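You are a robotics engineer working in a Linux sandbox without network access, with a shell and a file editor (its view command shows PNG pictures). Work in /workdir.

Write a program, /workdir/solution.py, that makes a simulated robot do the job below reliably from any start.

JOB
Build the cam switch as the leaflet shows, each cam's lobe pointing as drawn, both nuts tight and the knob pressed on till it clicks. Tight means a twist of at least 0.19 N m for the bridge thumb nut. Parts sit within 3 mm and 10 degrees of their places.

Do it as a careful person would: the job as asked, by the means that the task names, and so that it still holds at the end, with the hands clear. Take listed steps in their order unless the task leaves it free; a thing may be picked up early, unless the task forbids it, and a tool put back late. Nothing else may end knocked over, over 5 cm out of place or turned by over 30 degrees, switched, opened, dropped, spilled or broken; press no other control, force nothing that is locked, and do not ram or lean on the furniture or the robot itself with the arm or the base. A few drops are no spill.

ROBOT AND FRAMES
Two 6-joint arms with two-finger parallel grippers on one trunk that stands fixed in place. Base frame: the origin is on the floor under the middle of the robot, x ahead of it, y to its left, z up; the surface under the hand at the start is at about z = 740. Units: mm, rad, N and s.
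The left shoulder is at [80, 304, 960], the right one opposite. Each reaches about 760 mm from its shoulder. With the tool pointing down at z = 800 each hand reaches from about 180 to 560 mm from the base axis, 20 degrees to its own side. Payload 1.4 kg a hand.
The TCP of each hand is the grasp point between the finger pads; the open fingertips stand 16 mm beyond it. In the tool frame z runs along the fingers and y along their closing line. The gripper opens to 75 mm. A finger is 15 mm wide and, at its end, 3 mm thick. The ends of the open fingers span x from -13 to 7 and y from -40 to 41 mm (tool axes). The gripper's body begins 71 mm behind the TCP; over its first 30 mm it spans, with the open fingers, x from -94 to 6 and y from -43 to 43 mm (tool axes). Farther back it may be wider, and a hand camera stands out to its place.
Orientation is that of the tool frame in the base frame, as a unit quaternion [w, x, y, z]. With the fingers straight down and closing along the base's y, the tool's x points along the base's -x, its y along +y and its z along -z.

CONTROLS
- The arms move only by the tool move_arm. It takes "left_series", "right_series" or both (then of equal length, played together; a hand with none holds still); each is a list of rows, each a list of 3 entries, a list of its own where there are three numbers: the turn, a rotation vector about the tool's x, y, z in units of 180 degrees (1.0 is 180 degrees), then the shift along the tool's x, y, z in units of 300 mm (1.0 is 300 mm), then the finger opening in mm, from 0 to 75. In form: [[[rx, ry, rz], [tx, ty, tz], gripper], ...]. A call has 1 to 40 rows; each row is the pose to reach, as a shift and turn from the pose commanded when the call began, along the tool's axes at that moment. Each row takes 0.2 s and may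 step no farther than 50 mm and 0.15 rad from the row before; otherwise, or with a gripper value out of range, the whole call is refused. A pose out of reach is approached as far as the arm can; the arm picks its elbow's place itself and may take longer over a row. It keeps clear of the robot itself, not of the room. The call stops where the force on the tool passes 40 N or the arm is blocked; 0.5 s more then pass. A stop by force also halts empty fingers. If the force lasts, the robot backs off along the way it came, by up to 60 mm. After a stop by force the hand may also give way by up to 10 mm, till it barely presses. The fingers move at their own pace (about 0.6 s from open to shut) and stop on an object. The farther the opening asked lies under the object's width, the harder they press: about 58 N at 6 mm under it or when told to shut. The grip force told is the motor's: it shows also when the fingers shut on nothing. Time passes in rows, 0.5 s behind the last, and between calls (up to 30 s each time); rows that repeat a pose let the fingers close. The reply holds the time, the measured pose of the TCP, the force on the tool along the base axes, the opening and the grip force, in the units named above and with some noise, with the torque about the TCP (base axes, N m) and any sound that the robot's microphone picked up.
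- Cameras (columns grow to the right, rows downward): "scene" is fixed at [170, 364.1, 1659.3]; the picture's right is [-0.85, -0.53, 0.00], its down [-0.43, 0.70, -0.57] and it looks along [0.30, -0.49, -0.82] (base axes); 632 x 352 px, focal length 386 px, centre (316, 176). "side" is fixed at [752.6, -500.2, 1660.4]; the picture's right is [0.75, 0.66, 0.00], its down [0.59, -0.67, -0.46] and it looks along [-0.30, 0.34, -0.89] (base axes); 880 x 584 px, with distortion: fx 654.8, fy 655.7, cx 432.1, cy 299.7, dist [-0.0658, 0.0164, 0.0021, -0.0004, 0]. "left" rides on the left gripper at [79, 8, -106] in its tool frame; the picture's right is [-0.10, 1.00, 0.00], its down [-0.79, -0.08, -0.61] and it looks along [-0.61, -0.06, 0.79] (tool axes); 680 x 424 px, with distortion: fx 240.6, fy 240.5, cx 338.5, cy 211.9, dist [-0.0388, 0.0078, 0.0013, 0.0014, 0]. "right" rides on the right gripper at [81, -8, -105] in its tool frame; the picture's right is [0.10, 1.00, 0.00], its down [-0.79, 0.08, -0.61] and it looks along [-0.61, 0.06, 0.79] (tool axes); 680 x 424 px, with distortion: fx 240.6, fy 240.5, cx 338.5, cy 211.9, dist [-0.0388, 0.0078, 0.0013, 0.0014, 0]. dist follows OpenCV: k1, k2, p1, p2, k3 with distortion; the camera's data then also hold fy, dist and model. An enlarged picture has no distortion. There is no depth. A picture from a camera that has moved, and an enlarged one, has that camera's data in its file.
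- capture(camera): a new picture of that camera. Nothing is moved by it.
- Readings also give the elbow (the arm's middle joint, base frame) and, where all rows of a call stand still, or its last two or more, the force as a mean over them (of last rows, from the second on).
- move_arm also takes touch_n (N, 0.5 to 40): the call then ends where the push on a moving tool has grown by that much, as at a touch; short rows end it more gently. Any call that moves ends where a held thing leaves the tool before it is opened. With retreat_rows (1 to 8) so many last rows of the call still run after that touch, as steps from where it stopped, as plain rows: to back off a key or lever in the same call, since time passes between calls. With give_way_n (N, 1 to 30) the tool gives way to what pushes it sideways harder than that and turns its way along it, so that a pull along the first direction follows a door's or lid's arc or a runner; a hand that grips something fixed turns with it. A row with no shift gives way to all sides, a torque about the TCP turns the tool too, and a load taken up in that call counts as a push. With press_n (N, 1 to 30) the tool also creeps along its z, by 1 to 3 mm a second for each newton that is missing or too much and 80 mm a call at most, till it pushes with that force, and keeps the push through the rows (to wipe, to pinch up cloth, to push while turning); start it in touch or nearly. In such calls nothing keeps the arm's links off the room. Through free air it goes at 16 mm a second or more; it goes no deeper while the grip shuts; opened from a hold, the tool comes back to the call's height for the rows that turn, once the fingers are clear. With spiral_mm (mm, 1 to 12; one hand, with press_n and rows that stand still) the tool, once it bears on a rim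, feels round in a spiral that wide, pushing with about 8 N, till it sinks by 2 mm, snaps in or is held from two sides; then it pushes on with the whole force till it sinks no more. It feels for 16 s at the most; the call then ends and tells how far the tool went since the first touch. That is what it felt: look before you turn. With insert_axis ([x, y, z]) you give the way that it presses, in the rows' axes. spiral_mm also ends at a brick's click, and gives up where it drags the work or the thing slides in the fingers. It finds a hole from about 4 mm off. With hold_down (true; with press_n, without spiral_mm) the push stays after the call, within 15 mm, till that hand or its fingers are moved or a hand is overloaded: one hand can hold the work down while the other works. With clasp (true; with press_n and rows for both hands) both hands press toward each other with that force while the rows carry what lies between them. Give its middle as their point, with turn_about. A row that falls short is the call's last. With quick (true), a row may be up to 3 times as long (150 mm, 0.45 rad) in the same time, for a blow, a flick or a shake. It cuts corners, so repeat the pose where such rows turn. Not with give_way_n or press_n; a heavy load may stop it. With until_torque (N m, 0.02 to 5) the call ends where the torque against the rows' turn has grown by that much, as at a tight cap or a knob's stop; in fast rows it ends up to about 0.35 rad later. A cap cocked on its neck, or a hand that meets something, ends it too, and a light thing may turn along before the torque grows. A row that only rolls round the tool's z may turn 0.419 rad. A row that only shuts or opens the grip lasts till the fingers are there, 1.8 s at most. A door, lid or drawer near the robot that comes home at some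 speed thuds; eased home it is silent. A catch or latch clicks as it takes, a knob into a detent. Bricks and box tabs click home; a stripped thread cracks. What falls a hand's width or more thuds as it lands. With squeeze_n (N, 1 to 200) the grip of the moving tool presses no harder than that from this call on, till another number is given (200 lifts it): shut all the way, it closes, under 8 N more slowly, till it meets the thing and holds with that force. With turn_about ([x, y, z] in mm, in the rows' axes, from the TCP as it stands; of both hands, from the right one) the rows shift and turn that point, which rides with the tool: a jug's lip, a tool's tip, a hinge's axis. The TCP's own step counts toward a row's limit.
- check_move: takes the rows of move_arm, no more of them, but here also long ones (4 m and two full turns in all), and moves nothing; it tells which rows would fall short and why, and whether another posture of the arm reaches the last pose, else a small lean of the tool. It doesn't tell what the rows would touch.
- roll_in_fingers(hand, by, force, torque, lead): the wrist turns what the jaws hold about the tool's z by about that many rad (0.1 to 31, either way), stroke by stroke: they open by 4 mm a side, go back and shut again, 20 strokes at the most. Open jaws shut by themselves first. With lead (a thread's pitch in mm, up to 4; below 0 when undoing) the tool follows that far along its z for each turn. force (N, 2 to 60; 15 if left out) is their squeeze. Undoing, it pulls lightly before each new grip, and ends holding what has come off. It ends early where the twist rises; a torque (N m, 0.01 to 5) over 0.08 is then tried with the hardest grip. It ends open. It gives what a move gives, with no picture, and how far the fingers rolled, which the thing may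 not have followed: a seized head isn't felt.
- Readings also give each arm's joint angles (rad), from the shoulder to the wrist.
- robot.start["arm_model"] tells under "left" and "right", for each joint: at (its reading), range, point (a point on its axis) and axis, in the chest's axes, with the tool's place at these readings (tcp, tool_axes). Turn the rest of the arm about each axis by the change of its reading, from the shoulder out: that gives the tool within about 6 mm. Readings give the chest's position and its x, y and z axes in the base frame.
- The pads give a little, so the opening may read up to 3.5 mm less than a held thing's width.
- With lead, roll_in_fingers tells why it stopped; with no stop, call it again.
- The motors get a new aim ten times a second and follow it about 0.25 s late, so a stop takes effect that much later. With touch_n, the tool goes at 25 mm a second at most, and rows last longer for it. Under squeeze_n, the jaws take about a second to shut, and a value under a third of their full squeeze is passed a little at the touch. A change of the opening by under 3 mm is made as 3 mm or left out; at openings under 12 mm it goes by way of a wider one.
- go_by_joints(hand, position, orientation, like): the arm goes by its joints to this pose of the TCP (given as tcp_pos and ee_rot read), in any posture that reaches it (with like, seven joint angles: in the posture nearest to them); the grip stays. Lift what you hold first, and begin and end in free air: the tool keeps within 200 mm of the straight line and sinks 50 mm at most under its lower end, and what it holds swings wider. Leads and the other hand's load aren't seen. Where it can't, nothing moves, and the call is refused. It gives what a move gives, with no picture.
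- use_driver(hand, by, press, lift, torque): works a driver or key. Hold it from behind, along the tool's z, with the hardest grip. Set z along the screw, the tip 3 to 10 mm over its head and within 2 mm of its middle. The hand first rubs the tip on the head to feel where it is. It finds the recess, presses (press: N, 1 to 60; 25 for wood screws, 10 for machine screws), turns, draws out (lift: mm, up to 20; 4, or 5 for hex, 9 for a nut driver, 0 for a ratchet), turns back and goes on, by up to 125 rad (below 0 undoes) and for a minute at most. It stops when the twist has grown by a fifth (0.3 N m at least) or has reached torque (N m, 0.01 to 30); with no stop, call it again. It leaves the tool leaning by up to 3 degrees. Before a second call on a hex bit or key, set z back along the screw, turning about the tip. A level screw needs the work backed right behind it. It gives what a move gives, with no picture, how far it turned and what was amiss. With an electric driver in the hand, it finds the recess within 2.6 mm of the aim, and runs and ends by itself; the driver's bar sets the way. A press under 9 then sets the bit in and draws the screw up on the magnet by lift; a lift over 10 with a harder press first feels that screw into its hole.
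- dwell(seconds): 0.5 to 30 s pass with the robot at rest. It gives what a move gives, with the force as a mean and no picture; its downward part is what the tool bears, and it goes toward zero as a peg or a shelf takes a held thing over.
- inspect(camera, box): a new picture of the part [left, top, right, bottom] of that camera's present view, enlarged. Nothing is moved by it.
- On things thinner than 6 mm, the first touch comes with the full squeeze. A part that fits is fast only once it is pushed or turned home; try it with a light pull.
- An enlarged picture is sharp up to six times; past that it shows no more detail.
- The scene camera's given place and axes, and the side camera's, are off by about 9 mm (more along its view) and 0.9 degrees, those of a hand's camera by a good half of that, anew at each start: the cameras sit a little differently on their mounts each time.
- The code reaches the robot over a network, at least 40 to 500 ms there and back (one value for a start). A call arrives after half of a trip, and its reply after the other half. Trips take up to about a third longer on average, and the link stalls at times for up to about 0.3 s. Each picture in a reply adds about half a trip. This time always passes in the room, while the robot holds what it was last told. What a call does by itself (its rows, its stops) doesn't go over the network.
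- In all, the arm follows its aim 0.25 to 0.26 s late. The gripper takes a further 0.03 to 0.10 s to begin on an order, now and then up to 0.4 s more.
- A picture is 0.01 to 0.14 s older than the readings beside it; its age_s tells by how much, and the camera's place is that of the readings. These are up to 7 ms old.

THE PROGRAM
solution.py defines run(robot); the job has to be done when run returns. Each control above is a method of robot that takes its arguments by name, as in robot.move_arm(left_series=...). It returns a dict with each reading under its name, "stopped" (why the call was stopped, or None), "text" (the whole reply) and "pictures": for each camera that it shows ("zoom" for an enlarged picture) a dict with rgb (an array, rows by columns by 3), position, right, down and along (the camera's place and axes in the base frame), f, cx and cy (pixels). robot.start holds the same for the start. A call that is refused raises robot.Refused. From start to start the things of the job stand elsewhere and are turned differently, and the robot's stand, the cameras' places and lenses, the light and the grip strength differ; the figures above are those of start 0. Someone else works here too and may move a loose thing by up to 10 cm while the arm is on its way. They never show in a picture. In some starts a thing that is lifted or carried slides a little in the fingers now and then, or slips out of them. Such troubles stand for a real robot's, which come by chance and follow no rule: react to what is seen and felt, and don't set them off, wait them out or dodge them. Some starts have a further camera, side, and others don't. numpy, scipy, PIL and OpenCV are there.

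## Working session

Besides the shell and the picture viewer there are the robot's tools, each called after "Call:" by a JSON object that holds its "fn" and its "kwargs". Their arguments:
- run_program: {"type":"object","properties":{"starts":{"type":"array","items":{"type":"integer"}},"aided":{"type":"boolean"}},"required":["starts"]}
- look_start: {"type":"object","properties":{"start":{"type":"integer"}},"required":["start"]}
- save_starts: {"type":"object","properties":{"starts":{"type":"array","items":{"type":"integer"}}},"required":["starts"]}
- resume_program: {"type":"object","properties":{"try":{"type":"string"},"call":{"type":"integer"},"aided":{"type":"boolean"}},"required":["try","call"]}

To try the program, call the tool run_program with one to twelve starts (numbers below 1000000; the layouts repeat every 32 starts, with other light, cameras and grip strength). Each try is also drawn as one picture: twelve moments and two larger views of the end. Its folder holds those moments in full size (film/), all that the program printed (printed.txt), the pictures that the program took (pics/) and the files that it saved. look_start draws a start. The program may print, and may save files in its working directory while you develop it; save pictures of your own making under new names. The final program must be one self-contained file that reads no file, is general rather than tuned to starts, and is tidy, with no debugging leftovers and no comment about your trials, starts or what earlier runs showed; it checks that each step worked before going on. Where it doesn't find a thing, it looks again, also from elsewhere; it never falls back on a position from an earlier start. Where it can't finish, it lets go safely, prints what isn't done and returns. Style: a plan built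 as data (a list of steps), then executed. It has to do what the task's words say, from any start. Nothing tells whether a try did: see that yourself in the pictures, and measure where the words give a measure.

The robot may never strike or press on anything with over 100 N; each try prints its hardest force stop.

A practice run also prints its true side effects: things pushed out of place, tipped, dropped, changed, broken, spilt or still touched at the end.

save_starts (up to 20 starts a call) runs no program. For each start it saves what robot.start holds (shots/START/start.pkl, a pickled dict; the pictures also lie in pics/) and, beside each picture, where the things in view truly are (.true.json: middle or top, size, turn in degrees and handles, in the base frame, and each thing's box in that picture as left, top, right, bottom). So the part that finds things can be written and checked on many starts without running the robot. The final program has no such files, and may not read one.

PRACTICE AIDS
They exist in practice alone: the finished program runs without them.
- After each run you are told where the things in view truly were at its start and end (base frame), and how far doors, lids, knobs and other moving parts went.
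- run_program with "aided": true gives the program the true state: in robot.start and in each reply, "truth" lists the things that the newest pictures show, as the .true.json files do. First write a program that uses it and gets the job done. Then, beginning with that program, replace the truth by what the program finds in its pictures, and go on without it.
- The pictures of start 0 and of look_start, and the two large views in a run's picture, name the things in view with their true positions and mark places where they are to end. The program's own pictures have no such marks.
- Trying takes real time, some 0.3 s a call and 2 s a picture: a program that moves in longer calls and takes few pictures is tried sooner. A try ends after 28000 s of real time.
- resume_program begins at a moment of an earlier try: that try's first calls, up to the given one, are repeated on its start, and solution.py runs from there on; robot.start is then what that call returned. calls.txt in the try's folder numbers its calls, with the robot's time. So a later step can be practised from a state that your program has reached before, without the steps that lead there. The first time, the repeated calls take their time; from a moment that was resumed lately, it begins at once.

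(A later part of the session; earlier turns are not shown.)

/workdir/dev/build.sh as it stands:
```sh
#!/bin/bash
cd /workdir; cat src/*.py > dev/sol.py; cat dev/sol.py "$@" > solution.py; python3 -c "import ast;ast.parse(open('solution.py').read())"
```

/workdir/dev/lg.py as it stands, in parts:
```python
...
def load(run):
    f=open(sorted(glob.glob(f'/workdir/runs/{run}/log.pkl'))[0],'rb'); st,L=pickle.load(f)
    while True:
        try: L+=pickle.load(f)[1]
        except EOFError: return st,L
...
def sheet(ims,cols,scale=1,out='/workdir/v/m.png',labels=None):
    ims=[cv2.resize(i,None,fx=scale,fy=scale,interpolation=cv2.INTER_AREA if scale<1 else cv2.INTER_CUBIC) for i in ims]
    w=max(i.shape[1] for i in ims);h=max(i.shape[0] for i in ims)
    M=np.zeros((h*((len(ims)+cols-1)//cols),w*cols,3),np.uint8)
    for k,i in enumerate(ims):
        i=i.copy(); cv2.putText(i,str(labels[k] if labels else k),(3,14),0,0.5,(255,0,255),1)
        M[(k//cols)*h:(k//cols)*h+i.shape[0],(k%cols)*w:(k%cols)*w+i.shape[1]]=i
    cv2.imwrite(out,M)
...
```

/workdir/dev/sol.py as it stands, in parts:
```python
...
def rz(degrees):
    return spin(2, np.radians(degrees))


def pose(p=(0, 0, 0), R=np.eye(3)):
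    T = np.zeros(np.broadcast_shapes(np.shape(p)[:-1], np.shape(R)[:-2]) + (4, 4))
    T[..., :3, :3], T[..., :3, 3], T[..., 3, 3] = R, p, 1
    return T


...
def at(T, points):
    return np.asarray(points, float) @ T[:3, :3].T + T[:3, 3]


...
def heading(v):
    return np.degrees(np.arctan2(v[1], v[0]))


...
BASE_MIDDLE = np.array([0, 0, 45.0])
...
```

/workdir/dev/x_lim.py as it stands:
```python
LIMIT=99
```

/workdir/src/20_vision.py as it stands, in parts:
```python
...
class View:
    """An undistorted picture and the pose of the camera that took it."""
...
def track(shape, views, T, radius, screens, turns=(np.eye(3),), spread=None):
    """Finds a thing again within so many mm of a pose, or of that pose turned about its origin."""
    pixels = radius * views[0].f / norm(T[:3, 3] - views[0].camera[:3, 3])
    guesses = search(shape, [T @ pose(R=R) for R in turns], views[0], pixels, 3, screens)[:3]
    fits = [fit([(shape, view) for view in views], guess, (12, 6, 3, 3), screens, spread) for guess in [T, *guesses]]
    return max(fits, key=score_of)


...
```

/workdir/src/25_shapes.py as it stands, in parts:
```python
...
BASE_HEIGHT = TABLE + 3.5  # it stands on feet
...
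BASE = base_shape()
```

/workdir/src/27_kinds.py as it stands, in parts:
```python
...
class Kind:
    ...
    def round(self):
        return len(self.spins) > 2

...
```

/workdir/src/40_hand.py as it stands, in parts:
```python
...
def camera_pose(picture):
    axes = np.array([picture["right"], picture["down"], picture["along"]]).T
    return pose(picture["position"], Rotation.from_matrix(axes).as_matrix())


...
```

Call:
{"fn": "run_program", "kwargs": {"starts": [72,73,79,80,83,85,74,76,86,87,92,93], "aided": false}}

```text
start 72: the program ran to its end; ended at 2031 s after 1125 calls; force stops 0; side effects: none; picture: runs/036_start72/film.png
truly, at the start (base frame, mm): cam switch base middle [517.0, 92.0, 789.0], turned -104.0 degrees; fibre barrier middle [550.0, 383.0, 757.0], turned -90.0 degrees; lever switch middle [459.0, 451.0, 745.0], turned 111.0 degrees; red cam middle [436.0, -94.0, 756.0], turned -135.0 degrees; fibre barrier middle [550.0, 331.0, 757.0], turned -90.0 degrees; lever switch middle [547.0, 459.0, 745.0], turned 46.0 degrees; yellow cam middle [524.0, -151.0, 756.0], turned -99.0 degrees; fibre barrier middle [550.0, 279.0, 757.0], turned -90.0 degrees; lever switch middle [458.0, 274.0, 753.0], turned 123.0 degrees; blue cam middle [483.0, -261.0, 748.0], turned -23.0 degrees; fibre barrier middle [550.0, 227.0, 757.0], turned -90.0 degrees; lever switch middle [480.0, 228.0, 753.0], turned -90.0 degrees; white cam middle [543.0, -79.0, 756.0], turned 128.0 degrees; switch bridge middle [594.0, -241.0, 750.0], turned -16.0 degrees; bridge thumb nut middle [645.0, 382.0, 749.0], turned -51.0 degrees; bridge thumb nut middle [649.0, 285.0, 752.0], turned -89.0 degrees
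truly, at the end (base frame, mm): cam switch base middle [538.0, 122.0, 789.0], turned -93.0 degrees; fibre barrier middle [539.0, 139.0, 804.0], turned -93.0 degrees; lever switch middle [539.0, 140.0, 766.0], turned -92.0 degrees; red cam middle [540.0, 109.0, 764.0], turned -3.0 degrees; fibre barrier middle [539.0, 139.0, 789.0], turned -93.0 degrees; lever switch middle [539.0, 140.0, 812.0], turned -93.0 degrees; yellow cam middle [534.0, 109.0, 779.0], turned 177.0 degrees; fibre barrier middle [539.0, 139.0, 758.0], turned -93.0 degrees; lever switch middle [539.0, 140.0, 781.0], turned -93.0 degrees; blue cam middle [537.0, 105.0, 794.0], turned -93.0 degrees; fibre barrier middle [539.0, 139.0, 774.0], turned -93.0 degrees; lever switch middle [539.0, 140.0, 797.0], turned -93.0 degrees; white cam middle [534.0, 109.0, 810.0], turned 177.0 degrees; switch bridge middle [538.0, 122.0, 823.0], turned -93.0 degrees; bridge thumb nut middle [541.0, 178.0, 834.0], turned -75.0 degrees; bridge thumb nut middle [535.0, 66.0, 834.0], turned 30.0 degrees
Trying again: the base is not where it was.
The thumb nut holds against 0.44 N m.
Trying again: the thumb nut lies otherwise than it seemed.
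The thumb nut holds against 0.45 N m.
The knob has clicked home.
The cam switch is built.

start 73: the program ran to its end; ended at 1643 s after 879 calls; force stops 0; side effects: none; picture: runs/036_start73/film.png
truly, at the start (base frame, mm): cam switch base middle [490.0, -10.0, 789.0], turned -90.0 degrees; fibre barrier middle [550.0, 283.0, 757.0], turned -90.0 degrees; lever switch middle [632.0, 315.0, 750.0], turned 92.0 degrees; red cam middle [477.0, -173.0, 756.0], turned 0.0 degrees; fibre barrier middle [550.0, 231.0, 757.0], turned -90.0 degrees; lever switch middle [459.0, 319.0, 750.0], turned 148.0 degrees; yellow cam middle [597.0, -387.0, 748.0], turned -156.0 degrees; fibre barrier middle [550.0, 179.0, 757.0], turned -90.0 degrees; lever switch middle [428.0, 188.0, 751.0], turned -72.0 degrees; blue cam middle [483.0, -355.0, 748.0], turned -95.0 degrees; fibre barrier middle [550.0, 127.0, 757.0], turned -90.0 degrees; lever switch middle [480.0, 128.0, 753.0], turned -90.0 degrees; white cam middle [555.0, -188.0, 756.0], turned 38.0 degrees; switch bridge middle [633.0, -241.0, 752.0], turned -104.0 degrees; bridge thumb nut middle [574.0, 346.0, 747.0], turned -87.0 degrees; bridge thumb nut middle [479.0, 170.0, 755.0], turned 7.0 degrees
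truly, at the end (base frame, mm): cam switch base middle [490.0, -9.0, 789.0], turned -90.0 degrees; fibre barrier middle [490.0, 7.0, 804.0], turned -91.0 degrees; lever switch middle [490.0, 9.0, 812.0], turned -90.0 degrees; red cam middle [494.0, -22.0, 764.0], turned 1.0 degrees; fibre barrier middle [491.0, 7.0, 774.0], turned -91.0 degrees; lever switch middle [491.0, 9.0, 781.0], turned -92.0 degrees; yellow cam middle [487.0, -22.0, 779.0], turned 180.0 degrees; fibre barrier middle [491.0, 8.0, 789.0], turned -90.0 degrees; lever switch middle [491.0, 9.0, 766.0], turned -89.0 degrees; blue cam middle [490.0, -26.0, 794.0], turned -90.0 degrees; fibre barrier middle [491.0, 8.0, 758.0], turned -91.0 degrees; lever switch middle [490.0, 9.0, 797.0], turned -91.0 degrees; white cam middle [487.0, -22.0, 810.0], turned -180.0 degrees; switch bridge middle [490.0, -10.0, 823.0], turned -90.0 degrees; bridge thumb nut middle [490.0, -65.0, 834.0], turned -114.0 degrees; bridge thumb nut middle [491.0, 47.0, 834.0], turned 3.0 degrees
Trying again: the base is not where it was.
Trying again: the switch cannot be made out in the hand.
The thumb nut holds against 0.51 N m.
Trying again: the right arm was stopped on its way.
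The thumb nut holds against 0.43 N m.
Trying again: the base is not where it was.
The knob has clicked home.
The cam switch is built.

start 79: the program ran to its end; ended at 1620 s after 849 calls; force stops 0; side effects: none; picture: runs/036_start79/film.png
truly, at the start (base frame, mm): cam switch base middle [510.0, -22.0, 789.0], turned -80.0 degrees; fibre barrier middle [550.0, 283.0, 757.0], turned -90.0 degrees; lever switch middle [468.0, 306.0, 753.0], turned 139.0 degrees; red cam middle [477.0, -173.0, 756.0], turned 0.0 degrees; fibre barrier middle [550.0, 231.0, 757.0], turned -90.0 degrees; lever switch middle [458.0, 243.0, 753.0], turned -50.0 degrees; yellow cam middle [549.0, -267.0, 756.0], turned -164.0 degrees; fibre barrier middle [550.0, 179.0, 757.0], turned -90.0 degrees; lever switch middle [454.0, 187.0, 753.0], turned -136.0 degrees; blue cam middle [477.0, -317.0, 756.0], turned 70.0 degrees; fibre barrier middle [550.0, 127.0, 757.0], turned -90.0 degrees; lever switch middle [480.0, 128.0, 753.0], turned -90.0 degrees; white cam middle [541.0, -173.0, 756.0], turned 0.0 degrees; switch bridge middle [603.0, -235.0, 752.0], turned -90.0 degrees; bridge thumb nut middle [632.0, 293.0, 755.0], turned 119.0 degrees; bridge thumb nut middle [600.0, 156.0, 755.0], turned 83.0 degrees
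truly, at the end (base frame, mm): cam switch base middle [510.0, -22.0, 789.0], turned -80.0 degrees; fibre barrier middle [507.0, -5.0, 804.0], turned -80.0 degrees; lever switch middle [507.0, -3.0, 797.0], turned -80.0 degrees; red cam middle [515.0, -34.0, 764.0], turned 9.0 degrees; fibre barrier middle [507.0, -5.0, 789.0], turned -80.0 degrees; lever switch middle [506.0, -4.0, 781.0], turned -81.0 degrees; yellow cam middle [508.0, -35.0, 779.0], turned -170.0 degrees; fibre barrier middle [507.0, -4.0, 774.0], turned -80.0 degrees; lever switch middle [507.0, -4.0, 766.0], turned -80.0 degrees; blue cam middle [512.0, -38.0, 794.0], turned -80.0 degrees; fibre barrier middle [507.0, -5.0, 758.0], turned -79.0 degrees; lever switch middle [507.0, -4.0, 812.0], turned -81.0 degrees; white cam middle [509.0, -35.0, 810.0], turned -170.0 degrees; switch bridge middle [510.0, -22.0, 823.0], turned -80.0 degrees; bridge thumb nut middle [520.0, -77.0, 834.0], turned 70.0 degrees; bridge thumb nut middle [500.0, 34.0, 834.0], turned 22.0 degrees
The thumb nut holds against 0.37 N m.
The thumb nut holds against 0.42 N m.
The knob has clicked home.
The cam switch is built.

start 80: the program ran to its end; ended at 1878 s after 911 calls; force stops 0; side effects: none; picture: runs/036_start80/film.png
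truly, at the start (base frame, mm): cam switch base middle [494.0, 76.0, 789.0], turned -83.0 degrees; fibre barrier middle [550.0, 383.0, 757.0], turned -90.0 degrees; lever switch middle [630.0, 438.0, 745.0], turned 129.0 degrees; red cam middle [477.0, -73.0, 756.0], turned 0.0 degrees; fibre barrier middle [550.0, 331.0, 757.0], turned -90.0 degrees; lever switch middle [443.0, 446.0, 745.0], turned -125.0 degrees; yellow cam middle [565.0, -240.0, 752.0], turned 165.0 degrees; fibre barrier middle [550.0, 279.0, 757.0], turned -90.0 degrees; lever switch middle [431.0, 330.0, 752.0], turned 79.0 degrees; blue cam middle [453.0, -160.0, 756.0], turned -120.0 degrees; fibre barrier middle [550.0, 227.0, 757.0], turned -90.0 degrees; lever switch middle [480.0, 228.0, 753.0], turned -90.0 degrees; white cam middle [612.0, -95.0, 756.0], turned -35.0 degrees; switch bridge middle [626.0, -173.0, 752.0], turned -1.0 degrees; bridge thumb nut middle [548.0, 453.0, 747.0], turned 171.0 degrees; bridge thumb nut middle [481.0, 283.0, 755.0], turned 73.0 degrees
truly, at the end (base frame, mm): cam switch base middle [494.0, 76.0, 789.0], turned -84.0 degrees; fibre barrier middle [493.0, 93.0, 804.0], turned -82.0 degrees; lever switch middle [492.0, 95.0, 797.0], turned -84.0 degrees; red cam middle [499.0, 64.0, 764.0], turned 6.0 degrees; fibre barrier middle [493.0, 93.0, 789.0], turned -83.0 degrees; lever switch middle [492.0, 94.0, 766.0], turned -84.0 degrees; yellow cam middle [492.0, 63.0, 779.0], turned -174.0 degrees; fibre barrier middle [493.0, 93.0, 774.0], turned -83.0 degrees; lever switch middle [492.0, 94.0, 812.0], turned -83.0 degrees; blue cam middle [496.0, 60.0, 794.0], turned -83.0 degrees; fibre barrier middle [493.0, 93.0, 758.0], turned 97.0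 degrees; lever switch middle [492.0, 95.0, 781.0], turned -84.0 degrees; white cam middle [492.0, 63.0, 810.0], turned -174.0 degrees; switch bridge middle [494.0, 76.0, 823.0], turned -84.0 degrees; bridge thumb nut middle [501.0, 20.0, 834.0], turned 119.0 degrees; bridge thumb nut middle [488.0, 132.0, 834.0], turned 3.0 degrees
The thumb nut holds against 0.38 N m.
The thumb nut holds against 0.40 N m.
The knob has clicked home.
The cam switch is built.

start 83: the program ran to its end; ended at 1593 s after 851 calls; force stops 0; side effects: none; picture: runs/036_start83/film.png
truly, at the start (base frame, mm): cam switch base middle [515.0, 70.0, 789.0], turned -96.0 degrees; fibre barrier middle [550.0, 383.0, 757.0], turned -90.0 degrees; lever switch middle [597.0, 455.0, 745.0], turned -29.0 degrees; red cam middle [477.0, -73.0, 756.0], turned 0.0 degrees; fibre barrier middle [550.0, 331.0, 757.0], turned -90.0 degrees; lever switch middle [521.0, 453.0, 745.0], turned 20.0 degrees; yellow cam middle [477.0, -162.0, 756.0], turned 79.0 degrees; fibre barrier middle [550.0, 279.0, 757.0], turned -90.0 degrees; lever switch middle [480.0, 280.0, 753.0], turned -90.0 degrees; blue cam middle [464.0, -242.0, 752.0], turned -140.0 degrees; fibre barrier middle [550.0, 227.0, 757.0], turned -90.0 degrees; lever switch middle [480.0, 228.0, 753.0], turned -90.0 degrees; white cam middle [552.0, -112.0, 756.0], turned -133.0 degrees; switch bridge middle [637.0, -178.0, 752.0], turned 179.0 degrees; bridge thumb nut middle [661.0, 364.0, 747.0], turned -90.0 degrees; bridge thumb nut middle [599.0, 239.0, 755.0], turned -49.0 degrees
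truly, at the end (base frame, mm): cam switch base middle [515.0, 70.0, 789.0], turned -96.0 degrees; fibre barrier middle [517.0, 88.0, 804.0], turned 84.0 degrees; lever switch middle [517.0, 89.0, 812.0], turned -97.0 degrees; red cam middle [517.0, 57.0, 764.0], turned -7.0 degrees; fibre barrier middle [517.0, 88.0, 789.0], turned -96.0 degrees; lever switch middle [517.0, 89.0, 797.0], turned -97.0 degrees; yellow cam middle [510.0, 58.0, 779.0], turned 174.0 degrees; fibre barrier middle [516.0, 88.0, 774.0], turned -96.0 degrees; lever switch middle [517.0, 89.0, 781.0], turned -97.0 degrees; blue cam middle [513.0, 54.0, 794.0], turned -96.0 degrees; fibre barrier middle [517.0, 87.0, 758.0], turned -95.0 degrees; lever switch middle [517.0, 89.0, 766.0], turned -96.0 degrees; white cam middle [510.0, 58.0, 810.0], turned 174.0 degrees; switch bridge middle [514.0, 71.0, 823.0], turned -96.0 degrees; bridge thumb nut middle [509.0, 15.0, 834.0], turned 179.0 degrees; bridge thumb nut middle [521.0, 126.0, 834.0], turned -127.0 degrees
The thumb nut holds against 0.38 N m.
The thumb nut holds against 0.40 N m.
The knob has clicked home.
The cam switch is built.

start 85: the program ran to its end; ended at 1887 s after 1037 calls; force stops 0; side effects: none; picture: runs/036_start85/film.png
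truly, at the start (base frame, mm): cam switch base middle [528.0, -21.0, 789.0], turned -111.0 degrees; fibre barrier middle [550.0, 283.0, 757.0], turned -90.0 degrees; lever switch middle [671.0, 309.0, 745.0], turned 8.0 degrees; red cam middle [437.0, -179.0, 756.0], turned 142.0 degrees; fibre barrier middle [550.0, 231.0, 757.0], turned -90.0 degrees; lever switch middle [622.0, 216.0, 753.0], turned -177.0 degrees; yellow cam middle [529.0, -311.0, 756.0], turned -81.0 degrees; fibre barrier middle [550.0, 179.0, 757.0], turned -90.0 degrees; lever switch middle [422.0, 273.0, 747.0], turned 180.0 degrees; blue cam middle [478.0, -343.0, 752.0], turned 104.0 degrees; fibre barrier middle [550.0, 127.0, 757.0], turned -90.0 degrees; lever switch middle [431.0, 225.0, 751.0], turned 36.0 degrees; white cam middle [541.0, -173.0, 756.0], turned 0.0 degrees; switch bridge middle [618.0, -231.0, 752.0], turned 88.0 degrees; bridge thumb nut middle [490.0, 349.0, 747.0], turned 71.0 degrees; bridge thumb nut middle [490.0, 170.0, 755.0], turned 170.0 degrees
truly, at the end (base frame, mm): cam switch base middle [529.0, -21.0, 789.0], turned -110.0 degrees; fibre barrier middle [534.0, -4.0, 804.0], turned -110.0 degrees; lever switch middle [535.0, -3.0, 797.0], turned -110.0 degrees; red cam middle [527.0, -34.0, 764.0], turned -20.0 degrees; fibre barrier middle [534.0, -5.0, 774.0], turned -111.0 degrees; lever switch middle [535.0, -4.0, 766.0], turned -110.0 degrees; yellow cam middle [521.0, -32.0, 779.0], turned 161.0 degrees; fibre barrier middle [534.0, -4.0, 789.0], turned -111.0 degrees; lever switch middle [534.0, -4.0, 781.0], turned -110.0 degrees; blue cam middle [523.0, -36.0, 794.0], turned -110.0 degrees; fibre barrier middle [535.0, -5.0, 758.0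], turned 70.0 degrees; lever switch middle [535.0, -3.0, 812.0], turned -110.0 degrees; white cam middle [520.0, -32.0, 810.0], turned 160.0 degrees; switch bridge middle [528.0, -20.0, 823.0], turned -111.0 degrees; bridge thumb nut middle [548.0, 32.0, 834.0], turned 37.0 degrees; bridge thumb nut middle [509.0, -73.0, 834.0], turned -5.0 degrees
Trying again: the base is not where it was.
Trying again: the switch cannot be made out in the hand.
The thumb nut holds against 0.43 N m.
The thumb nut holds against 0.47 N m.
The knob has clicked home.
The cam switch is built.

start 74: the program ran to its end; ended at 1898 s after 911 calls; force stops 0; side effects: none; picture: runs/036_start74/film.png
truly, at the start (base frame, mm): cam switch base middle [517.0, 85.0, 789.0], turned -56.0 degrees; fibre barrier middle [550.0, 383.0, 757.0], turned -90.0 degrees; lever switch middle [548.0, 433.0, 745.0], turned -12.0 degrees; red cam middle [426.0, -93.0, 753.0], turned -48.0 degrees; fibre barrier middle [550.0, 331.0, 757.0], turned -90.0 degrees; lever switch middle [447.0, 450.0, 745.0], turned -80.0 degrees; yellow cam middle [450.0, -279.0, 748.0], turned 24.0 degrees; fibre barrier middle [550.0, 279.0, 757.0], turned -90.0 degrees; lever switch middle [480.0, 281.0, 753.0], turned -90.0 degrees; blue cam middle [475.0, -208.0, 756.0], turned 3.0 degrees; fibre barrier middle [550.0, 227.0, 757.0], turned -90.0 degrees; lever switch middle [480.0, 229.0, 753.0], turned -90.0 degrees; white cam middle [624.0, -91.0, 756.0], turned -63.0 degrees; switch bridge middle [659.0, -199.0, 750.0], turned 35.0 degrees; bridge thumb nut middle [442.0, 362.0, 755.0], turned -171.0 degrees; bridge thumb nut middle [606.0, 231.0, 755.0], turned -122.0 degrees
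truly, at the end (base frame, mm): cam switch base middle [518.0, 86.0, 789.0], turned -56.0 degrees; fibre barrier middle [509.0, 100.0, 789.0], turned -58.0 degrees; lever switch middle [508.0, 102.0, 812.0], turned -58.0 degrees; red cam middle [528.0, 77.0, 764.0], turned 34.0 degrees; fibre barrier middle [508.0, 100.0, 804.0], turned -56.0 degrees; lever switch middle [507.0, 101.0, 766.0], turned -57.0 degrees; yellow cam middle [522.0, 74.0, 779.0], turned -146.0 degrees; fibre barrier middle [508.0, 100.0, 758.0], turned -56.0 degrees; lever switch middle [508.0, 102.0, 781.0], turned -57.0 degrees; blue cam middle [527.0, 72.0, 794.0], turned -57.0 degrees; fibre barrier middle [508.0, 100.0, 774.0], turned 124.0 degrees; lever switch middle [508.0, 102.0, 797.0], turned -57.0 degrees; white cam middle [522.0, 73.0, 810.0], turned -146.0 degrees; switch bridge middle [518.0, 86.0, 823.0], turned -56.0 degrees; bridge thumb nut middle [487.0, 133.0, 834.0], turned 123.0 degrees; bridge thumb nut middle [549.0, 39.0, 834.0], turned -151.0 degrees
Trying again: the white cam is no longer where it was seen.
The thumb nut holds against 0.37 N m.
Trying again: the left arm was stopped on its way.
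The thumb nut holds against 0.42 N m.
The knob has clicked home.
The cam switch is built.

start 76: the program ran to its end; ended at 1680 s after 911 calls; force stops 0; side effects: none; picture: runs/036_start76/film.png
truly, at the start (base frame, mm): cam switch base middle [484.0, 75.0, 789.0], turned -103.0 degrees; fibre barrier middle [550.0, 383.0, 757.0], turned -90.0 degrees; lever switch middle [567.0, 446.0, 745.0], turned -58.0 degrees; red cam middle [477.0, -73.0, 756.0], turned 0.0 degrees; fibre barrier middle [550.0, 331.0, 757.0], turned -90.0 degrees; lever switch middle [652.0, 457.0, 745.0], turned 158.0 degrees; yellow cam middle [477.0, -133.0, 756.0], turned 0.0 degrees; fibre barrier middle [550.0, 279.0, 757.0], turned -90.0 degrees; lever switch middle [630.0, 201.0, 753.0], turned -3.0 degrees; blue cam middle [537.0, -154.0, 756.0], turned -138.0 degrees; fibre barrier middle [550.0, 227.0, 757.0], turned -90.0 degrees; lever switch middle [478.0, 249.0, 753.0], turned 30.0 degrees; white cam middle [635.0, -125.0, 756.0], turned -12.0 degrees; switch bridge middle [630.0, -220.0, 752.0], turned -6.0 degrees; bridge thumb nut middle [441.0, 458.0, 747.0], turned -110.0 degrees; bridge thumb nut middle [642.0, 247.0, 751.0], turned 40.0 degrees
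truly, at the end (base frame, mm): cam switch base middle [485.0, 75.0, 789.0], turned -102.0 degrees; fibre barrier middle [488.0, 91.0, 804.0], turned 78.0 degrees; lever switch middle [489.0, 93.0, 781.0], turned -102.0 degrees; red cam middle [485.0, 61.0, 764.0], turned -14.0 degrees; fibre barrier middle [488.0, 91.0, 789.0], turned -103.0 degrees; lever switch middle [489.0, 92.0, 797.0], turned -103.0 degrees; yellow cam middle [479.0, 63.0, 779.0], turned 167.0 degrees; fibre barrier middle [489.0, 91.0, 774.0], turned -103.0 degrees; lever switch middle [489.0, 93.0, 812.0], turned -102.0 degrees; blue cam middle [481.0, 58.0, 794.0], turned -102.0 degrees; fibre barrier middle [489.0, 91.0, 758.0], turned -102.0 degrees; lever switch middle [489.0, 93.0, 766.0], turned -103.0 degrees; white cam middle [479.0, 62.0, 810.0], turned 167.0 degrees; switch bridge middle [485.0, 75.0, 823.0], turned -103.0 degrees; bridge thumb nut middle [497.0, 129.0, 834.0], turned -166.0 degrees; bridge thumb nut middle [473.0, 20.0, 834.0], turned 179.0 degrees
Trying again: the base is not where it was.
Trying again: the switch is no longer where it was seen.
The thumb nut holds against 0.37 N m.
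The thumb nut holds against 0.48 N m.
The knob has clicked home.
The cam switch is built.

start 86: the program ran to its end; ended at 2169 s after 1085 calls; force stops 0; side effects: none; picture: runs/036_start86/film.png
truly, at the start (base frame, mm): cam switch base middle [492.0, -55.0, 789.0], turned -79.0 degrees; fibre barrier middle [550.0, 233.0, 757.0], turned -90.0 degrees; lever switch middle [500.0, 216.0, 753.0], turned 118.0 degrees; red cam middle [477.0, -223.0, 756.0], turned 0.0 degrees; fibre barrier middle [550.0, 181.0, 757.0], turned -90.0 degrees; lever switch middle [634.0, 296.0, 745.0], turned 85.0 degrees; yellow cam middle [445.0, -407.0, 748.0], turned 169.0 degrees; fibre barrier middle [550.0, 129.0, 757.0], turned -90.0 degrees; lever switch middle [431.0, 227.0, 752.0], turned -106.0 degrees; blue cam middle [479.0, -316.0, 756.0], turned 21.0 degrees; fibre barrier middle [550.0, 77.0, 757.0], turned -90.0 degrees; lever switch middle [480.0, 78.0, 753.0], turned -90.0 degrees; white cam middle [575.0, -244.0, 756.0], turned 34.0 degrees; switch bridge middle [562.0, -358.0, 752.0], turned 85.0 degrees; bridge thumb nut middle [509.0, 291.0, 747.0], turned 176.0 degrees; bridge thumb nut middle [654.0, 111.0, 752.0], turned -97.0 degrees
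truly, at the end (base frame, mm): cam switch base middle [492.0, -55.0, 789.0], turned -79.0 degrees; fibre barrier middle [488.0, -38.0, 804.0], turned -79.0 degrees; lever switch middle [488.0, -36.0, 797.0], turned -79.0 degrees; red cam middle [498.0, -66.0, 764.0], turned 11.0 degrees; fibre barrier middle [489.0, -38.0, 758.0], turned 101.0 degrees; lever switch middle [488.0, -37.0, 812.0], turned -79.0 degrees; yellow cam middle [491.0, -68.0, 779.0], turned -169.0 degrees; fibre barrier middle [488.0, -38.0, 774.0], turned -79.0 degrees; lever switch middle [489.0, -37.0, 766.0], turned -79.0 degrees; blue cam middle [495.0, -70.0, 794.0], turned -79.0 degrees; fibre barrier middle [489.0, -38.0, 789.0], turned -78.0 degrees; lever switch middle [488.0, -36.0, 781.0], turned -81.0 degrees; white cam middle [491.0, -68.0, 810.0], turned -168.0 degrees; switch bridge middle [491.0, -55.0, 823.0], turned -79.0 degrees; bridge thumb nut middle [481.0, 0.0, 834.0], turned 164.0 degrees; bridge thumb nut middle [502.0, -110.0, 834.0], turned 71.0 degrees
Trying again: the switch is no longer where it was seen.
The thumb nut holds against 0.38 N m.
Trying again: the thumb nut is no longer where it was seen.
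The thumb nut holds against 0.40 N m.
Trying again: a place is out of the right arm's reach.
Trying again: the knob is no longer where it was seen.
Trying again: the knob is no longer where it was seen.
Trying again: the knob is no longer where it was seen.
Trying again: the knob is no longer where it was seen.
The knob has clicked home.
The cam switch is built.

start 87: the program ran to its end; ended at 1987 s after 957 calls; force stops 0; side effects: none; picture: runs/036_start87/film.png
truly, at the start (base frame, mm): cam switch base middle [541.0, 79.0, 789.0], turned -71.0 degrees; fibre barrier middle [550.0, 383.0, 757.0], turned -90.0 degrees; lever switch middle [503.0, 450.0, 745.0], turned -126.0 degrees; red cam middle [477.0, -73.0, 756.0], turned 0.0 degrees; fibre barrier middle [550.0, 331.0, 757.0], turned -90.0 degrees; lever switch middle [482.0, 351.0, 753.0], turned 19.0 degrees; yellow cam middle [486.0, -158.0, 756.0], turned -116.0 degrees; fibre barrier middle [550.0, 279.0, 757.0], turned -90.0 degrees; lever switch middle [426.0, 320.0, 749.0], turned 17.0 degrees; blue cam middle [573.0, -253.0, 748.0], turned -28.0 degrees; fibre barrier middle [550.0, 227.0, 757.0], turned -90.0 degrees; lever switch middle [480.0, 228.0, 753.0], turned -90.0 degrees; white cam middle [549.0, -110.0, 756.0], turned -41.0 degrees; switch bridge middle [603.0, -135.0, 752.0], turned -90.0 degrees; bridge thumb nut middle [662.0, 318.0, 747.0], turned -168.0 degrees; bridge thumb nut middle [493.0, 290.0, 755.0], turned -143.0 degrees
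truly, at the end (base frame, mm): cam switch base middle [541.0, 79.0, 789.0], turned -71.0 degrees; fibre barrier middle [536.0, 95.0, 804.0], turned 109.0 degrees; lever switch middle [535.0, 96.0, 812.0], turned -71.0 degrees; red cam middle [549.0, 68.0, 764.0], turned 19.0 degrees; fibre barrier middle [536.0, 95.0, 789.0], turned -71.0 degrees; lever switch middle [535.0, 96.0, 797.0], turned -72.0 degrees; yellow cam middle [542.0, 65.0, 779.0], turned -160.0 degrees; fibre barrier middle [536.0, 95.0, 774.0], turned -71.0 degrees; lever switch middle [535.0, 96.0, 766.0], turned -72.0 degrees; blue cam middle [547.0, 64.0, 794.0], turned -71.0 degrees; fibre barrier middle [536.0, 95.0, 758.0], turned -72.0 degrees; lever switch middle [535.0, 96.0, 781.0], turned -72.0 degrees; white cam middle [542.0, 66.0, 810.0], turned -162.0 degrees; switch bridge middle [542.0, 79.0, 823.0], turned -71.0 degrees; bridge thumb nut middle [560.0, 26.0, 834.0], turned 93.0 degrees; bridge thumb nut middle [523.0, 132.0, 834.0], turned -38.0 degrees
Trying again: the right arm was stopped on its way.
The thumb nut holds against 0.51 N m.
The thumb nut holds against 0.44 N m.
The knob has clicked home.
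The cam switch is built.

start 92: the program ran to its end; ended at 1731 s after 928 calls; force stops 0; side effects: none; picture: runs/036_start92/film.png
truly, at the start (base frame, mm): cam switch base middle [526.0, 2.0, 789.0], turned -86.0 degrees; fibre barrier middle [550.0, 283.0, 757.0], turned -90.0 degrees; lever switch middle [442.0, 305.0, 753.0], turned 65.0 degrees; red cam middle [477.0, -173.0, 756.0], turned 0.0 degrees; fibre barrier middle [550.0, 231.0, 757.0], turned -90.0 degrees; lever switch middle [604.0, 244.0, 753.0], turned 60.0 degrees; yellow cam middle [449.0, -234.0, 756.0], turned -142.0 degrees; fibre barrier middle [550.0, 179.0, 757.0], turned -90.0 degrees; lever switch middle [457.0, 156.0, 753.0], turned -72.0 degrees; blue cam middle [443.0, -321.0, 756.0], turned -65.0 degrees; fibre barrier middle [550.0, 127.0, 757.0], turned -90.0 degrees; lever switch middle [424.0, 214.0, 747.0], turned -180.0 degrees; white cam middle [560.0, -194.0, 756.0], turned 170.0 degrees; switch bridge middle [633.0, -327.0, 752.0], turned 146.0 degrees; bridge thumb nut middle [501.0, 287.0, 755.0], turned 53.0 degrees; bridge thumb nut middle [642.0, 148.0, 751.0], turned -100.0 degrees
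truly, at the end (base frame, mm): cam switch base middle [526.0, 3.0, 789.0], turned -86.0 degrees; fibre barrier middle [524.0, 20.0, 789.0], turned -85.0 degrees; lever switch middle [525.0, 21.0, 781.0], turned -86.0 degrees; red cam middle [530.0, -10.0, 764.0], turned 5.0 degrees; fibre barrier middle [525.0, 19.0, 758.0], turned 95.0 degrees; lever switch middle [524.0, 21.0, 812.0], turned -86.0 degrees; yellow cam middle [523.0, -11.0, 779.0], turned -176.0 degrees; fibre barrier middle [525.0, 20.0, 774.0], turned -86.0 degrees; lever switch middle [525.0, 21.0, 797.0], turned -86.0 degrees; blue cam middle [527.0, -14.0, 794.0], turned -86.0 degrees; fibre barrier middle [524.0, 20.0, 804.0], turned -86.0 degrees; lever switch middle [525.0, 21.0, 766.0], turned -86.0 degrees; white cam middle [523.0, -11.0, 810.0], turned -175.0 degrees; switch bridge middle [525.0, 2.0, 823.0], turned -86.0 degrees; bridge thumb nut middle [522.0, 59.0, 834.0], turned -44.0 degrees; bridge thumb nut middle [530.0, -53.0, 834.0], turned 79.0 degrees
The thumb nut holds against 0.40 N m.
The thumb nut holds against 0.45 N m.
The knob has clicked home.
The cam switch is built.

start 93: the program ran to its end; ended at 1929 s after 942 calls; force stops 0; side effects: none; picture: runs/036_start93/film.png
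truly, at the start (base frame, mm): cam switch base middle [537.0, -11.0, 789.0], turned -66.0 degrees; fibre barrier middle [550.0, 283.0, 757.0], turned -90.0 degrees; lever switch middle [645.0, 330.0, 745.0], turned 40.0 degrees; red cam middle [477.0, -173.0, 756.0], turned 0.0 degrees; fibre barrier middle [550.0, 231.0, 757.0], turned -90.0 degrees; lever switch middle [453.0, 210.0, 753.0], turned -53.0 degrees; yellow cam middle [436.0, -375.0, 748.0], turned -101.0 degrees; fibre barrier middle [550.0, 179.0, 757.0], turned -90.0 degrees; lever switch middle [610.0, 163.0, 753.0], turned 14.0 degrees; blue cam middle [569.0, -339.0, 752.0], turned -149.0 degrees; fibre barrier middle [550.0, 127.0, 757.0], turned -90.0 degrees; lever switch middle [480.0, 128.0, 753.0], turned -90.0 degrees; white cam middle [547.0, -198.0, 756.0], turned 77.0 degrees; switch bridge middle [603.0, -235.0, 752.0], turned -90.0 degrees; bridge thumb nut middle [551.0, 342.0, 747.0], turned -143.0 degrees; bridge thumb nut middle [427.0, 288.0, 752.0], turned 174.0 degrees
truly, at the end (base frame, mm): cam switch base middle [536.0, -12.0, 789.0], turned -68.0 degrees; fibre barrier middle [529.0, 5.0, 789.0], turned -68.0 degrees; lever switch middle [529.0, 6.0, 812.0], turned -68.0 degrees; red cam middle [544.0, -22.0, 764.0], turned 22.0 degrees; fibre barrier middle [530.0, 4.0, 804.0], turned -68.0 degrees; lever switch middle [529.0, 6.0, 766.0], turned -67.0 degrees; yellow cam middle [538.0, -25.0, 779.0], turned -157.0 degrees; fibre barrier middle [530.0, 5.0, 774.0], turned -68.0 degrees; lever switch middle [529.0, 6.0, 797.0], turned -68.0 degrees; blue cam middle [542.0, -27.0, 794.0], turned -66.0 degrees; fibre barrier middle [530.0, 5.0, 758.0], turned -67.0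 degrees; lever switch middle [529.0, 5.0, 781.0], turned -67.0 degrees; white cam middle [538.0, -25.0, 810.0], turned -157.0 degrees; switch bridge middle [535.0, -11.0, 823.0], turned -67.0 degrees; bridge thumb nut middle [515.0, 40.0, 834.0], turned 169.0 degrees; bridge thumb nut middle [557.0, -63.0, 834.0], turned -36.0 degrees
Trying again: the fingers missed the bridge.
Trying again: the left arm was stopped on its way.
Trying again: the thumb nut is no longer where it was seen.
Trying again: the thumb nut is no longer where it was seen.
The thumb nut holds against 0.36 N m.
The thumb nut holds against 0.42 N m.
The knob has clicked home.
The cam switch is built.
```

View /workdir/runs/036_start72/film.png

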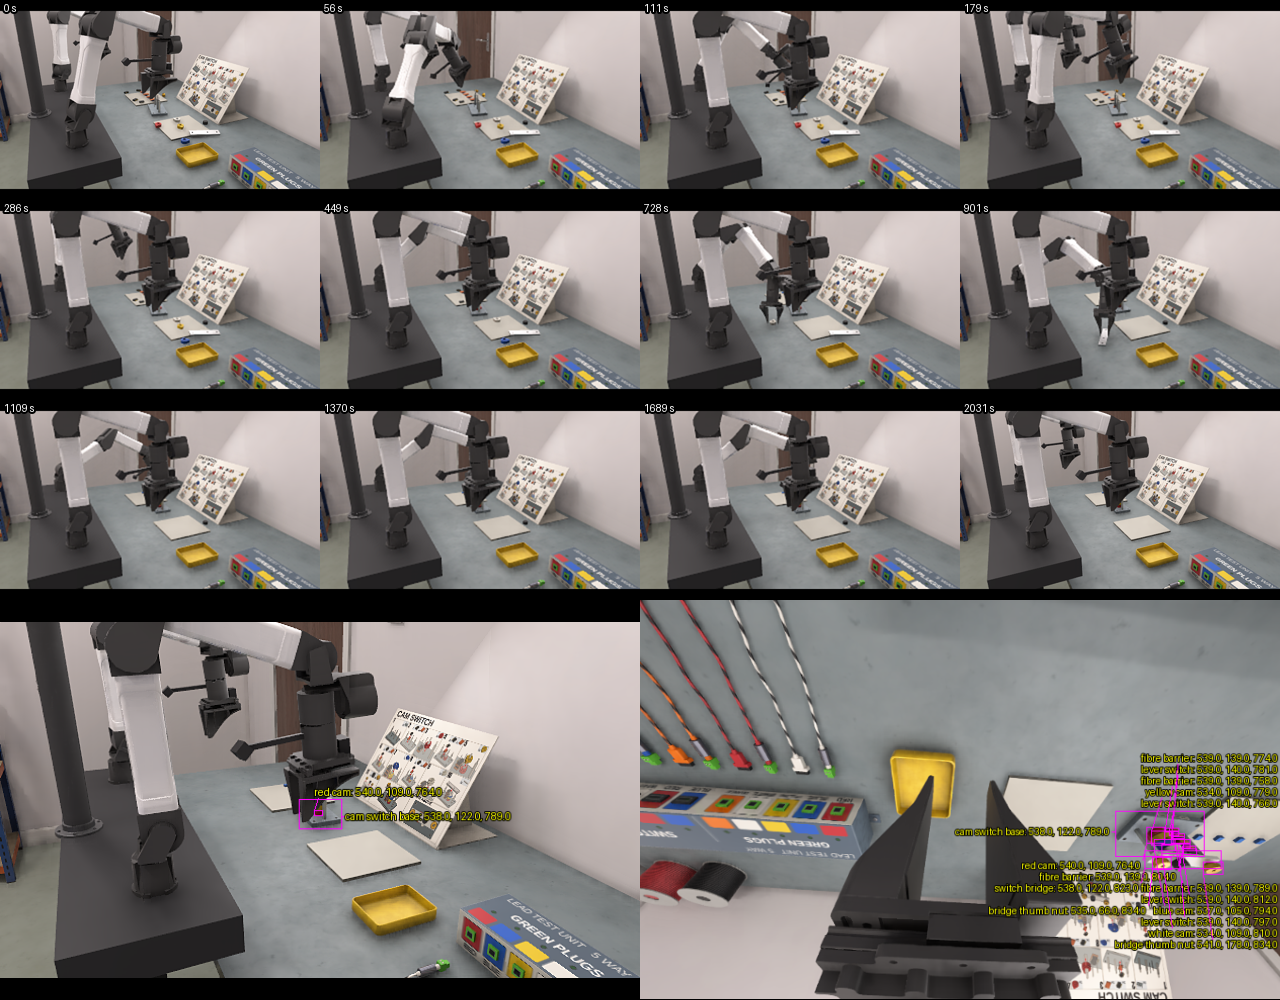

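```bash
cd /workdir; ls runs/036_start72/film | head -30; ls runs/036_start72/pics/*.png | wc -l; ls runs/036_start72/pics/*.png | tail -3; cat runs/036_start72/pics/017_zoom.json 2>/dev/null | head -c 900; ls runs/036_start72/pics | head -60 | tr '\n' ' '
```

```text
00_0s.png
01_56s.png
02_111s.png
03_179s.png
04_286s.png
05_449s.png
06_728s.png
07_901s.png
08_1109s.png
09_1370s.png
10_1689s.png
11_2031s.png
396
runs/036_start72/pics/995_zoom.png
runs/036_start72/pics/996_zoom.png
runs/036_start72/pics/999_zoom.png
{"position": [429.2, 274.6, 1010.1], "right": [0.9088, 0.4171, 0.012], "down": [0.2355, -0.5364, 0.8105], "along": [0.3445, -0.7337, -0.5857], "f": 519.9, "cx": 338.8, "cy": 381.7, "age_s": 0.019}000_left.json 000_left.png 000_right.json 000_right.png 000_scene.json 000_scene.png 000_side.json 000_side.png 006_zoom.json 006_zoom.png 008_zoom.json 008_zoom.png 010_zoom.json 010_zoom.png 013_zoom.json 013_zoom.png 014_zoom.json 014_zoom.png 017_zoom.json 017_zoom.png 019_zoom.json 019_zoom.png 022_zoom.json 022_zoom.png 024_zoom.json 024_zoom.png 032_zoom.json 032_zoom.png 034_zoom.json 034_zoom.png 036_zoom.json 036_zoom.png 039_zoom.json 039_zoom.png 040_zoom.json 040_zoom.png 043_zoom.json 043_zoom.png 045_zoom.json 045_zoom.png 048_zoom.json 048_zoom.png 050_zoom.json 050_zoom.png 054_zoom.json 054_zoom.png 055_zoom.json 055_zoom.png 058_zoom.json 058_zoom.png 060_zoom.json 060_zoom.png 063_zoom.json 063_zoom.png 068_zoom.json 068_zoom.png 071_zoom.json 071_zoom.png 072_zoom.json 072_zoom.png 
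```

```bash
cd /workdir/dev; cat > q1.py <<'E'
from lg import *
import json,os
run=sys.argv[1]; target=np.array([float(x) for x in sys.argv[2].split(',')]); lo,hi=int(sys.argv[3]),int(sys.argv[4]); 
fs=sorted(glob.glob(f'/workdir/runs/{run}/pics/*_zoom.json'),key=lambda f:int(os.path.basename(f).split('_')[0]))
ims=[];lab=[]
for f in fs:
    n=int(os.path.basename(f).split('_')[0]); j=json.load(open(f)); im=cv2.imread(f[:-4]+'png')
    if not lo<=n<=hi: continue
    R=np.array([j['right'],j['down'],j['along']]); p=R@(target-j['position']); u=p[:2]/p[2]*j['f']+[j['cx'],j['cy']]
    if p[2]>0 and 0<u[0]<im.shape[1] and 0<u[1]<im.shape[0] and j['f']/p[2]<float(sys.argv[5]):
        s=210/max(im.shape[:2]); ims.append(cv2.resize(im,None,fx=s,fy=s,interpolation=cv2.INTER_AREA)); lab.append(n)
print(lab); k=max(1,int(np.ceil(len(ims)/36))); sheet(ims[::k],6,labels=lab[::k])
E
python3 q1.py 036_start72 517,92,789 0 1200 4.2
```

```text
[13, 14, 17, 19, 22, 24, 39, 40, 43, 45, 48, 50, 54, 71, 72, 74, 78, 82, 85, 93, 94, 97, 120, 121, 123, 126, 136, 141, 172, 173, 175, 179, 182, 185, 193, 194, 196, 211, 212, 214, 217, 222, 226, 238, 239, 241, 246, 249, 253, 260, 265, 297, 298, 300, 303, 307, 314, 315, 317, 331, 332, 334, 337, 340, 346, 349, 360, 361, 364, 369, 374, 378, 382, 386, 390, 393, 399, 405, 433, 434, 436, 441, 444, 447, 454, 458, 471, 472, 474, 478, 481, 487, 492, 506, 507, 510, 515, 519, 523, 526, 530, 533, 537, 541, 572, 573, 575, 578, 581, 586, 590, 620, 623, 624, 720, 722, 759, 760, 762, 763, 767, 768, 770, 771, 776, 777, 779, 807, 808, 810, 813, 816, 820, 826, 851, 874, 897, 933, 940, 986, 987, 989, 992, 995, 999, 1003, 1027, 1050, 1073, 1095, 1114, 1122, 1156, 1157, 1159, 1163, 1167, 1170, 1173, 1177, 1180, 1191]
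```

View /workdir/v/m.png

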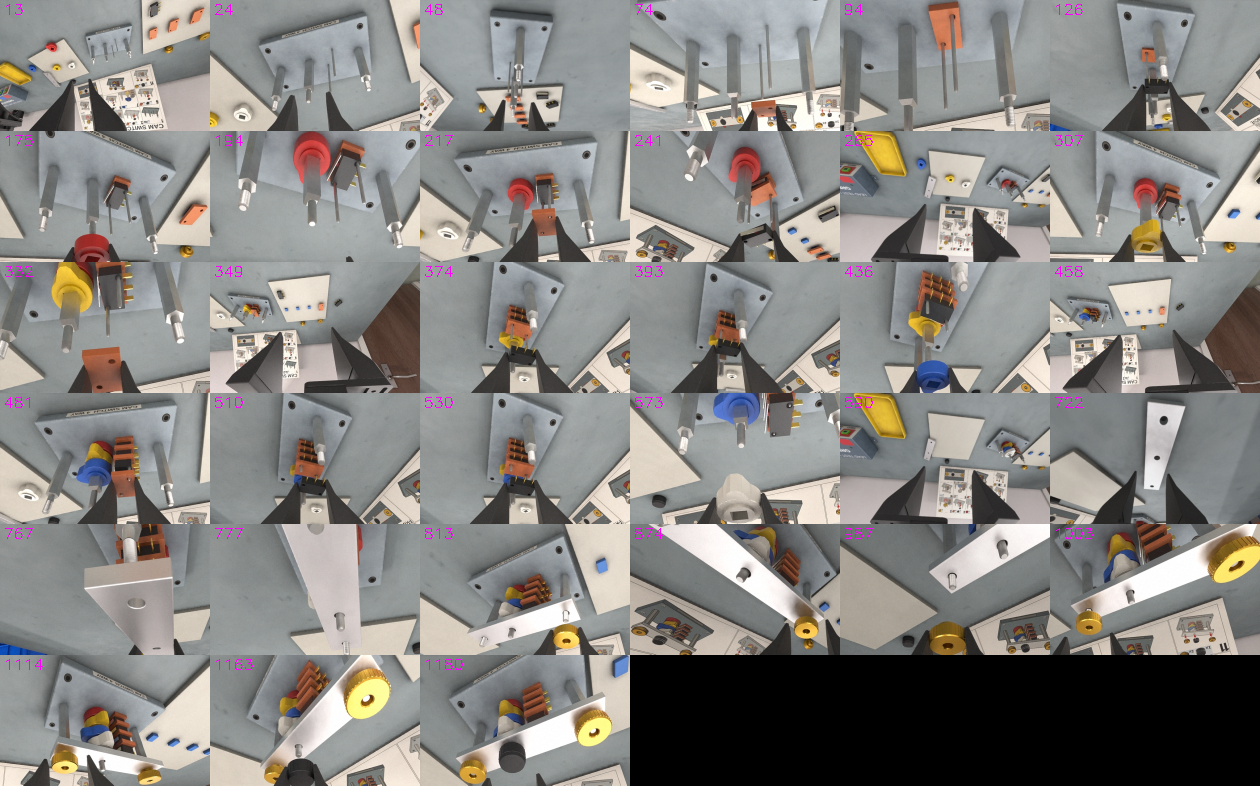

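```bash
cd /workdir; dev/build.sh dev/rec.py dev/x_main.py dev/x_lim.py; python3 dev/final.py; cd dev; cat > q2.py <<'E'
from lg import *
import json,os
run=sys.argv[1]; ns=[int(x) for x in sys.argv[2].split(',')]
P=[pose([517,92,BASE_HEIGHT],rz(-104)),pose([538,122,BASE_HEIGHT],rz(-93))]
for n in ns:
    f=f'/workdir/runs/{run}/pics/{n:03d}_zoom.json'; j=json.load(open(f)); j['rgb']=cv2.imread(f[:-4]+'png')[...,::-1]
    v=View(j,camera_pose(j))
    T,s=max([track(BASE,[v],p,45,[],rz([0,-5,5,-10,10])) for p in P],key=score_of)
    print(n,'LR'[int(j['position'][1]<0)],at(T,BASE_MIDDLE),round(heading(T[:3,0]),1),round(s,2))
E
python3 q2.py 036_start72 14,17,19,22,24,40,43,45,48,50,71,74,78,82,85,93,97,120,123,126,136,172,175,193,211,217,238,297,331,360,433,471,506,572,759,807,986,1156
```

```text
unused ['_']
undefined set()
1891 lines, longest 120
14 L [501.63 103.6  789.3 ] -106.7 0.88
17 L [500.66 103.77 790.49] -106.9 0.76
19 L [498.74  96.78 786.6 ] -106.8 0.85
22 L [505.39  89.72 784.11] -107.9 0.41
24 L [505.31  93.41 784.39] -109.4 0.41
40 R [519.95 108.16 808.47] -103.2 0.76
43 L [516.13 107.37 805.67] -103.3 0.81
45 R [517.13 104.65 804.65] -103.4 0.71
48 R [518.21 100.2  804.32] -103.3 0.82
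50 R [517.09 105.17 804.77] -103.3 0.7
71 L [506.8   96.82 780.23] -106.4 0.45
74 L [510.16  93.71 779.49] -107.8 0.36
78 L [509.73  92.88 779.31] -107.7 0.37
82 L [509.58  92.53 779.3 ] -109.4 0.3
85 L [510.89  91.36 778.28] -109.6 0.31
93 L [506.61  95.15 780.05] -106.7 0.42
97 L [481.27  86.84 777.6 ] -106.8 0.76
120 L [515.74 116.22 793.54] -107.2 0.37
123 L [512.5   96.07 787.04] -109.5 0.38
126 L [513.24  97.62 788.85] -109.0 0.4
136 L [511.88  98.41 785.85] -105.8 0.4
172 L [512.83  93.96 787.02] -99.9 0.3
175 L [513.11  92.22 787.07] -102.6 0.32
193 L [513.34  92.57 784.28] -102.7 0.31
211 L [507.66  92.91 785.11] -108.9 0.33
217 L [502.44  97.26 774.05] -115.0 0.3
238 L [511.8   93.25 784.21] -108.2 0.35
297 L [510.78  95.26 787.87] -103.9 0.32
331 L [507.89  92.36 784.97] -108.6 0.33
360 L [511.46  95.97 783.88] -110.5 0.33
433 L [510.41 100.98 787.56] -105.1 0.4
471 L [500.13  85.87 782.24] -95.8 0.28
506 L [514.48 113.9  792.85] -107.1 0.33
572 L [511.83  93.54 784.41] -114.0 0.26
759 L [556.45 107.21 803.69] -98.1 0.24
807 L [524.72 124.32 774.74] -95.3 0.29
986 L [525.07 129.6  777.13] -89.7 0.31
1156 L [533.69 126.14 785.82] -102.5 0.29
```

```bash
cd /workdir/dev; cat > q3.py <<'E'
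from lg import *
import json,os
run=sys.argv[1]; lo,hi=int(sys.argv[2]),int(sys.argv[3]); cols=int(sys.argv[4])
fs=sorted(glob.glob(f'/workdir/runs/{run}/pics/*_zoom.png'),key=lambda f:int(os.path.basename(f).split('_')[0]))
ims=[];lab=[]
for f in fs:
    n=int(os.path.basename(f).split('_')[0])
    if lo<=n<=hi:
        im=cv2.imread(f); s=1400/cols/max(im.shape[:2]); ims.append(cv2.resize(im,None,fx=s,fy=s,interpolation=cv2.INTER_AREA)); lab.append(n)
print(lab); sheet(ims,cols,labels=lab)
E
python3 q3.py 036_start72 585 785 7
```

```text
[586, 587, 590, 591, 594, 596, 598, 603, 612, 614, 618, 620, 621, 623, 624, 632, 634, 638, 644, 646, 648, 652, 659, 661, 665, 673, 675, 677, 681, 689, 691, 693, 697, 703, 705, 707, 711, 720, 722, 726, 733, 735, 737, 742, 749, 751, 755, 759, 760, 762, 763, 767, 768, 770, 771, 776, 777, 779, 780, 782, 785]
```

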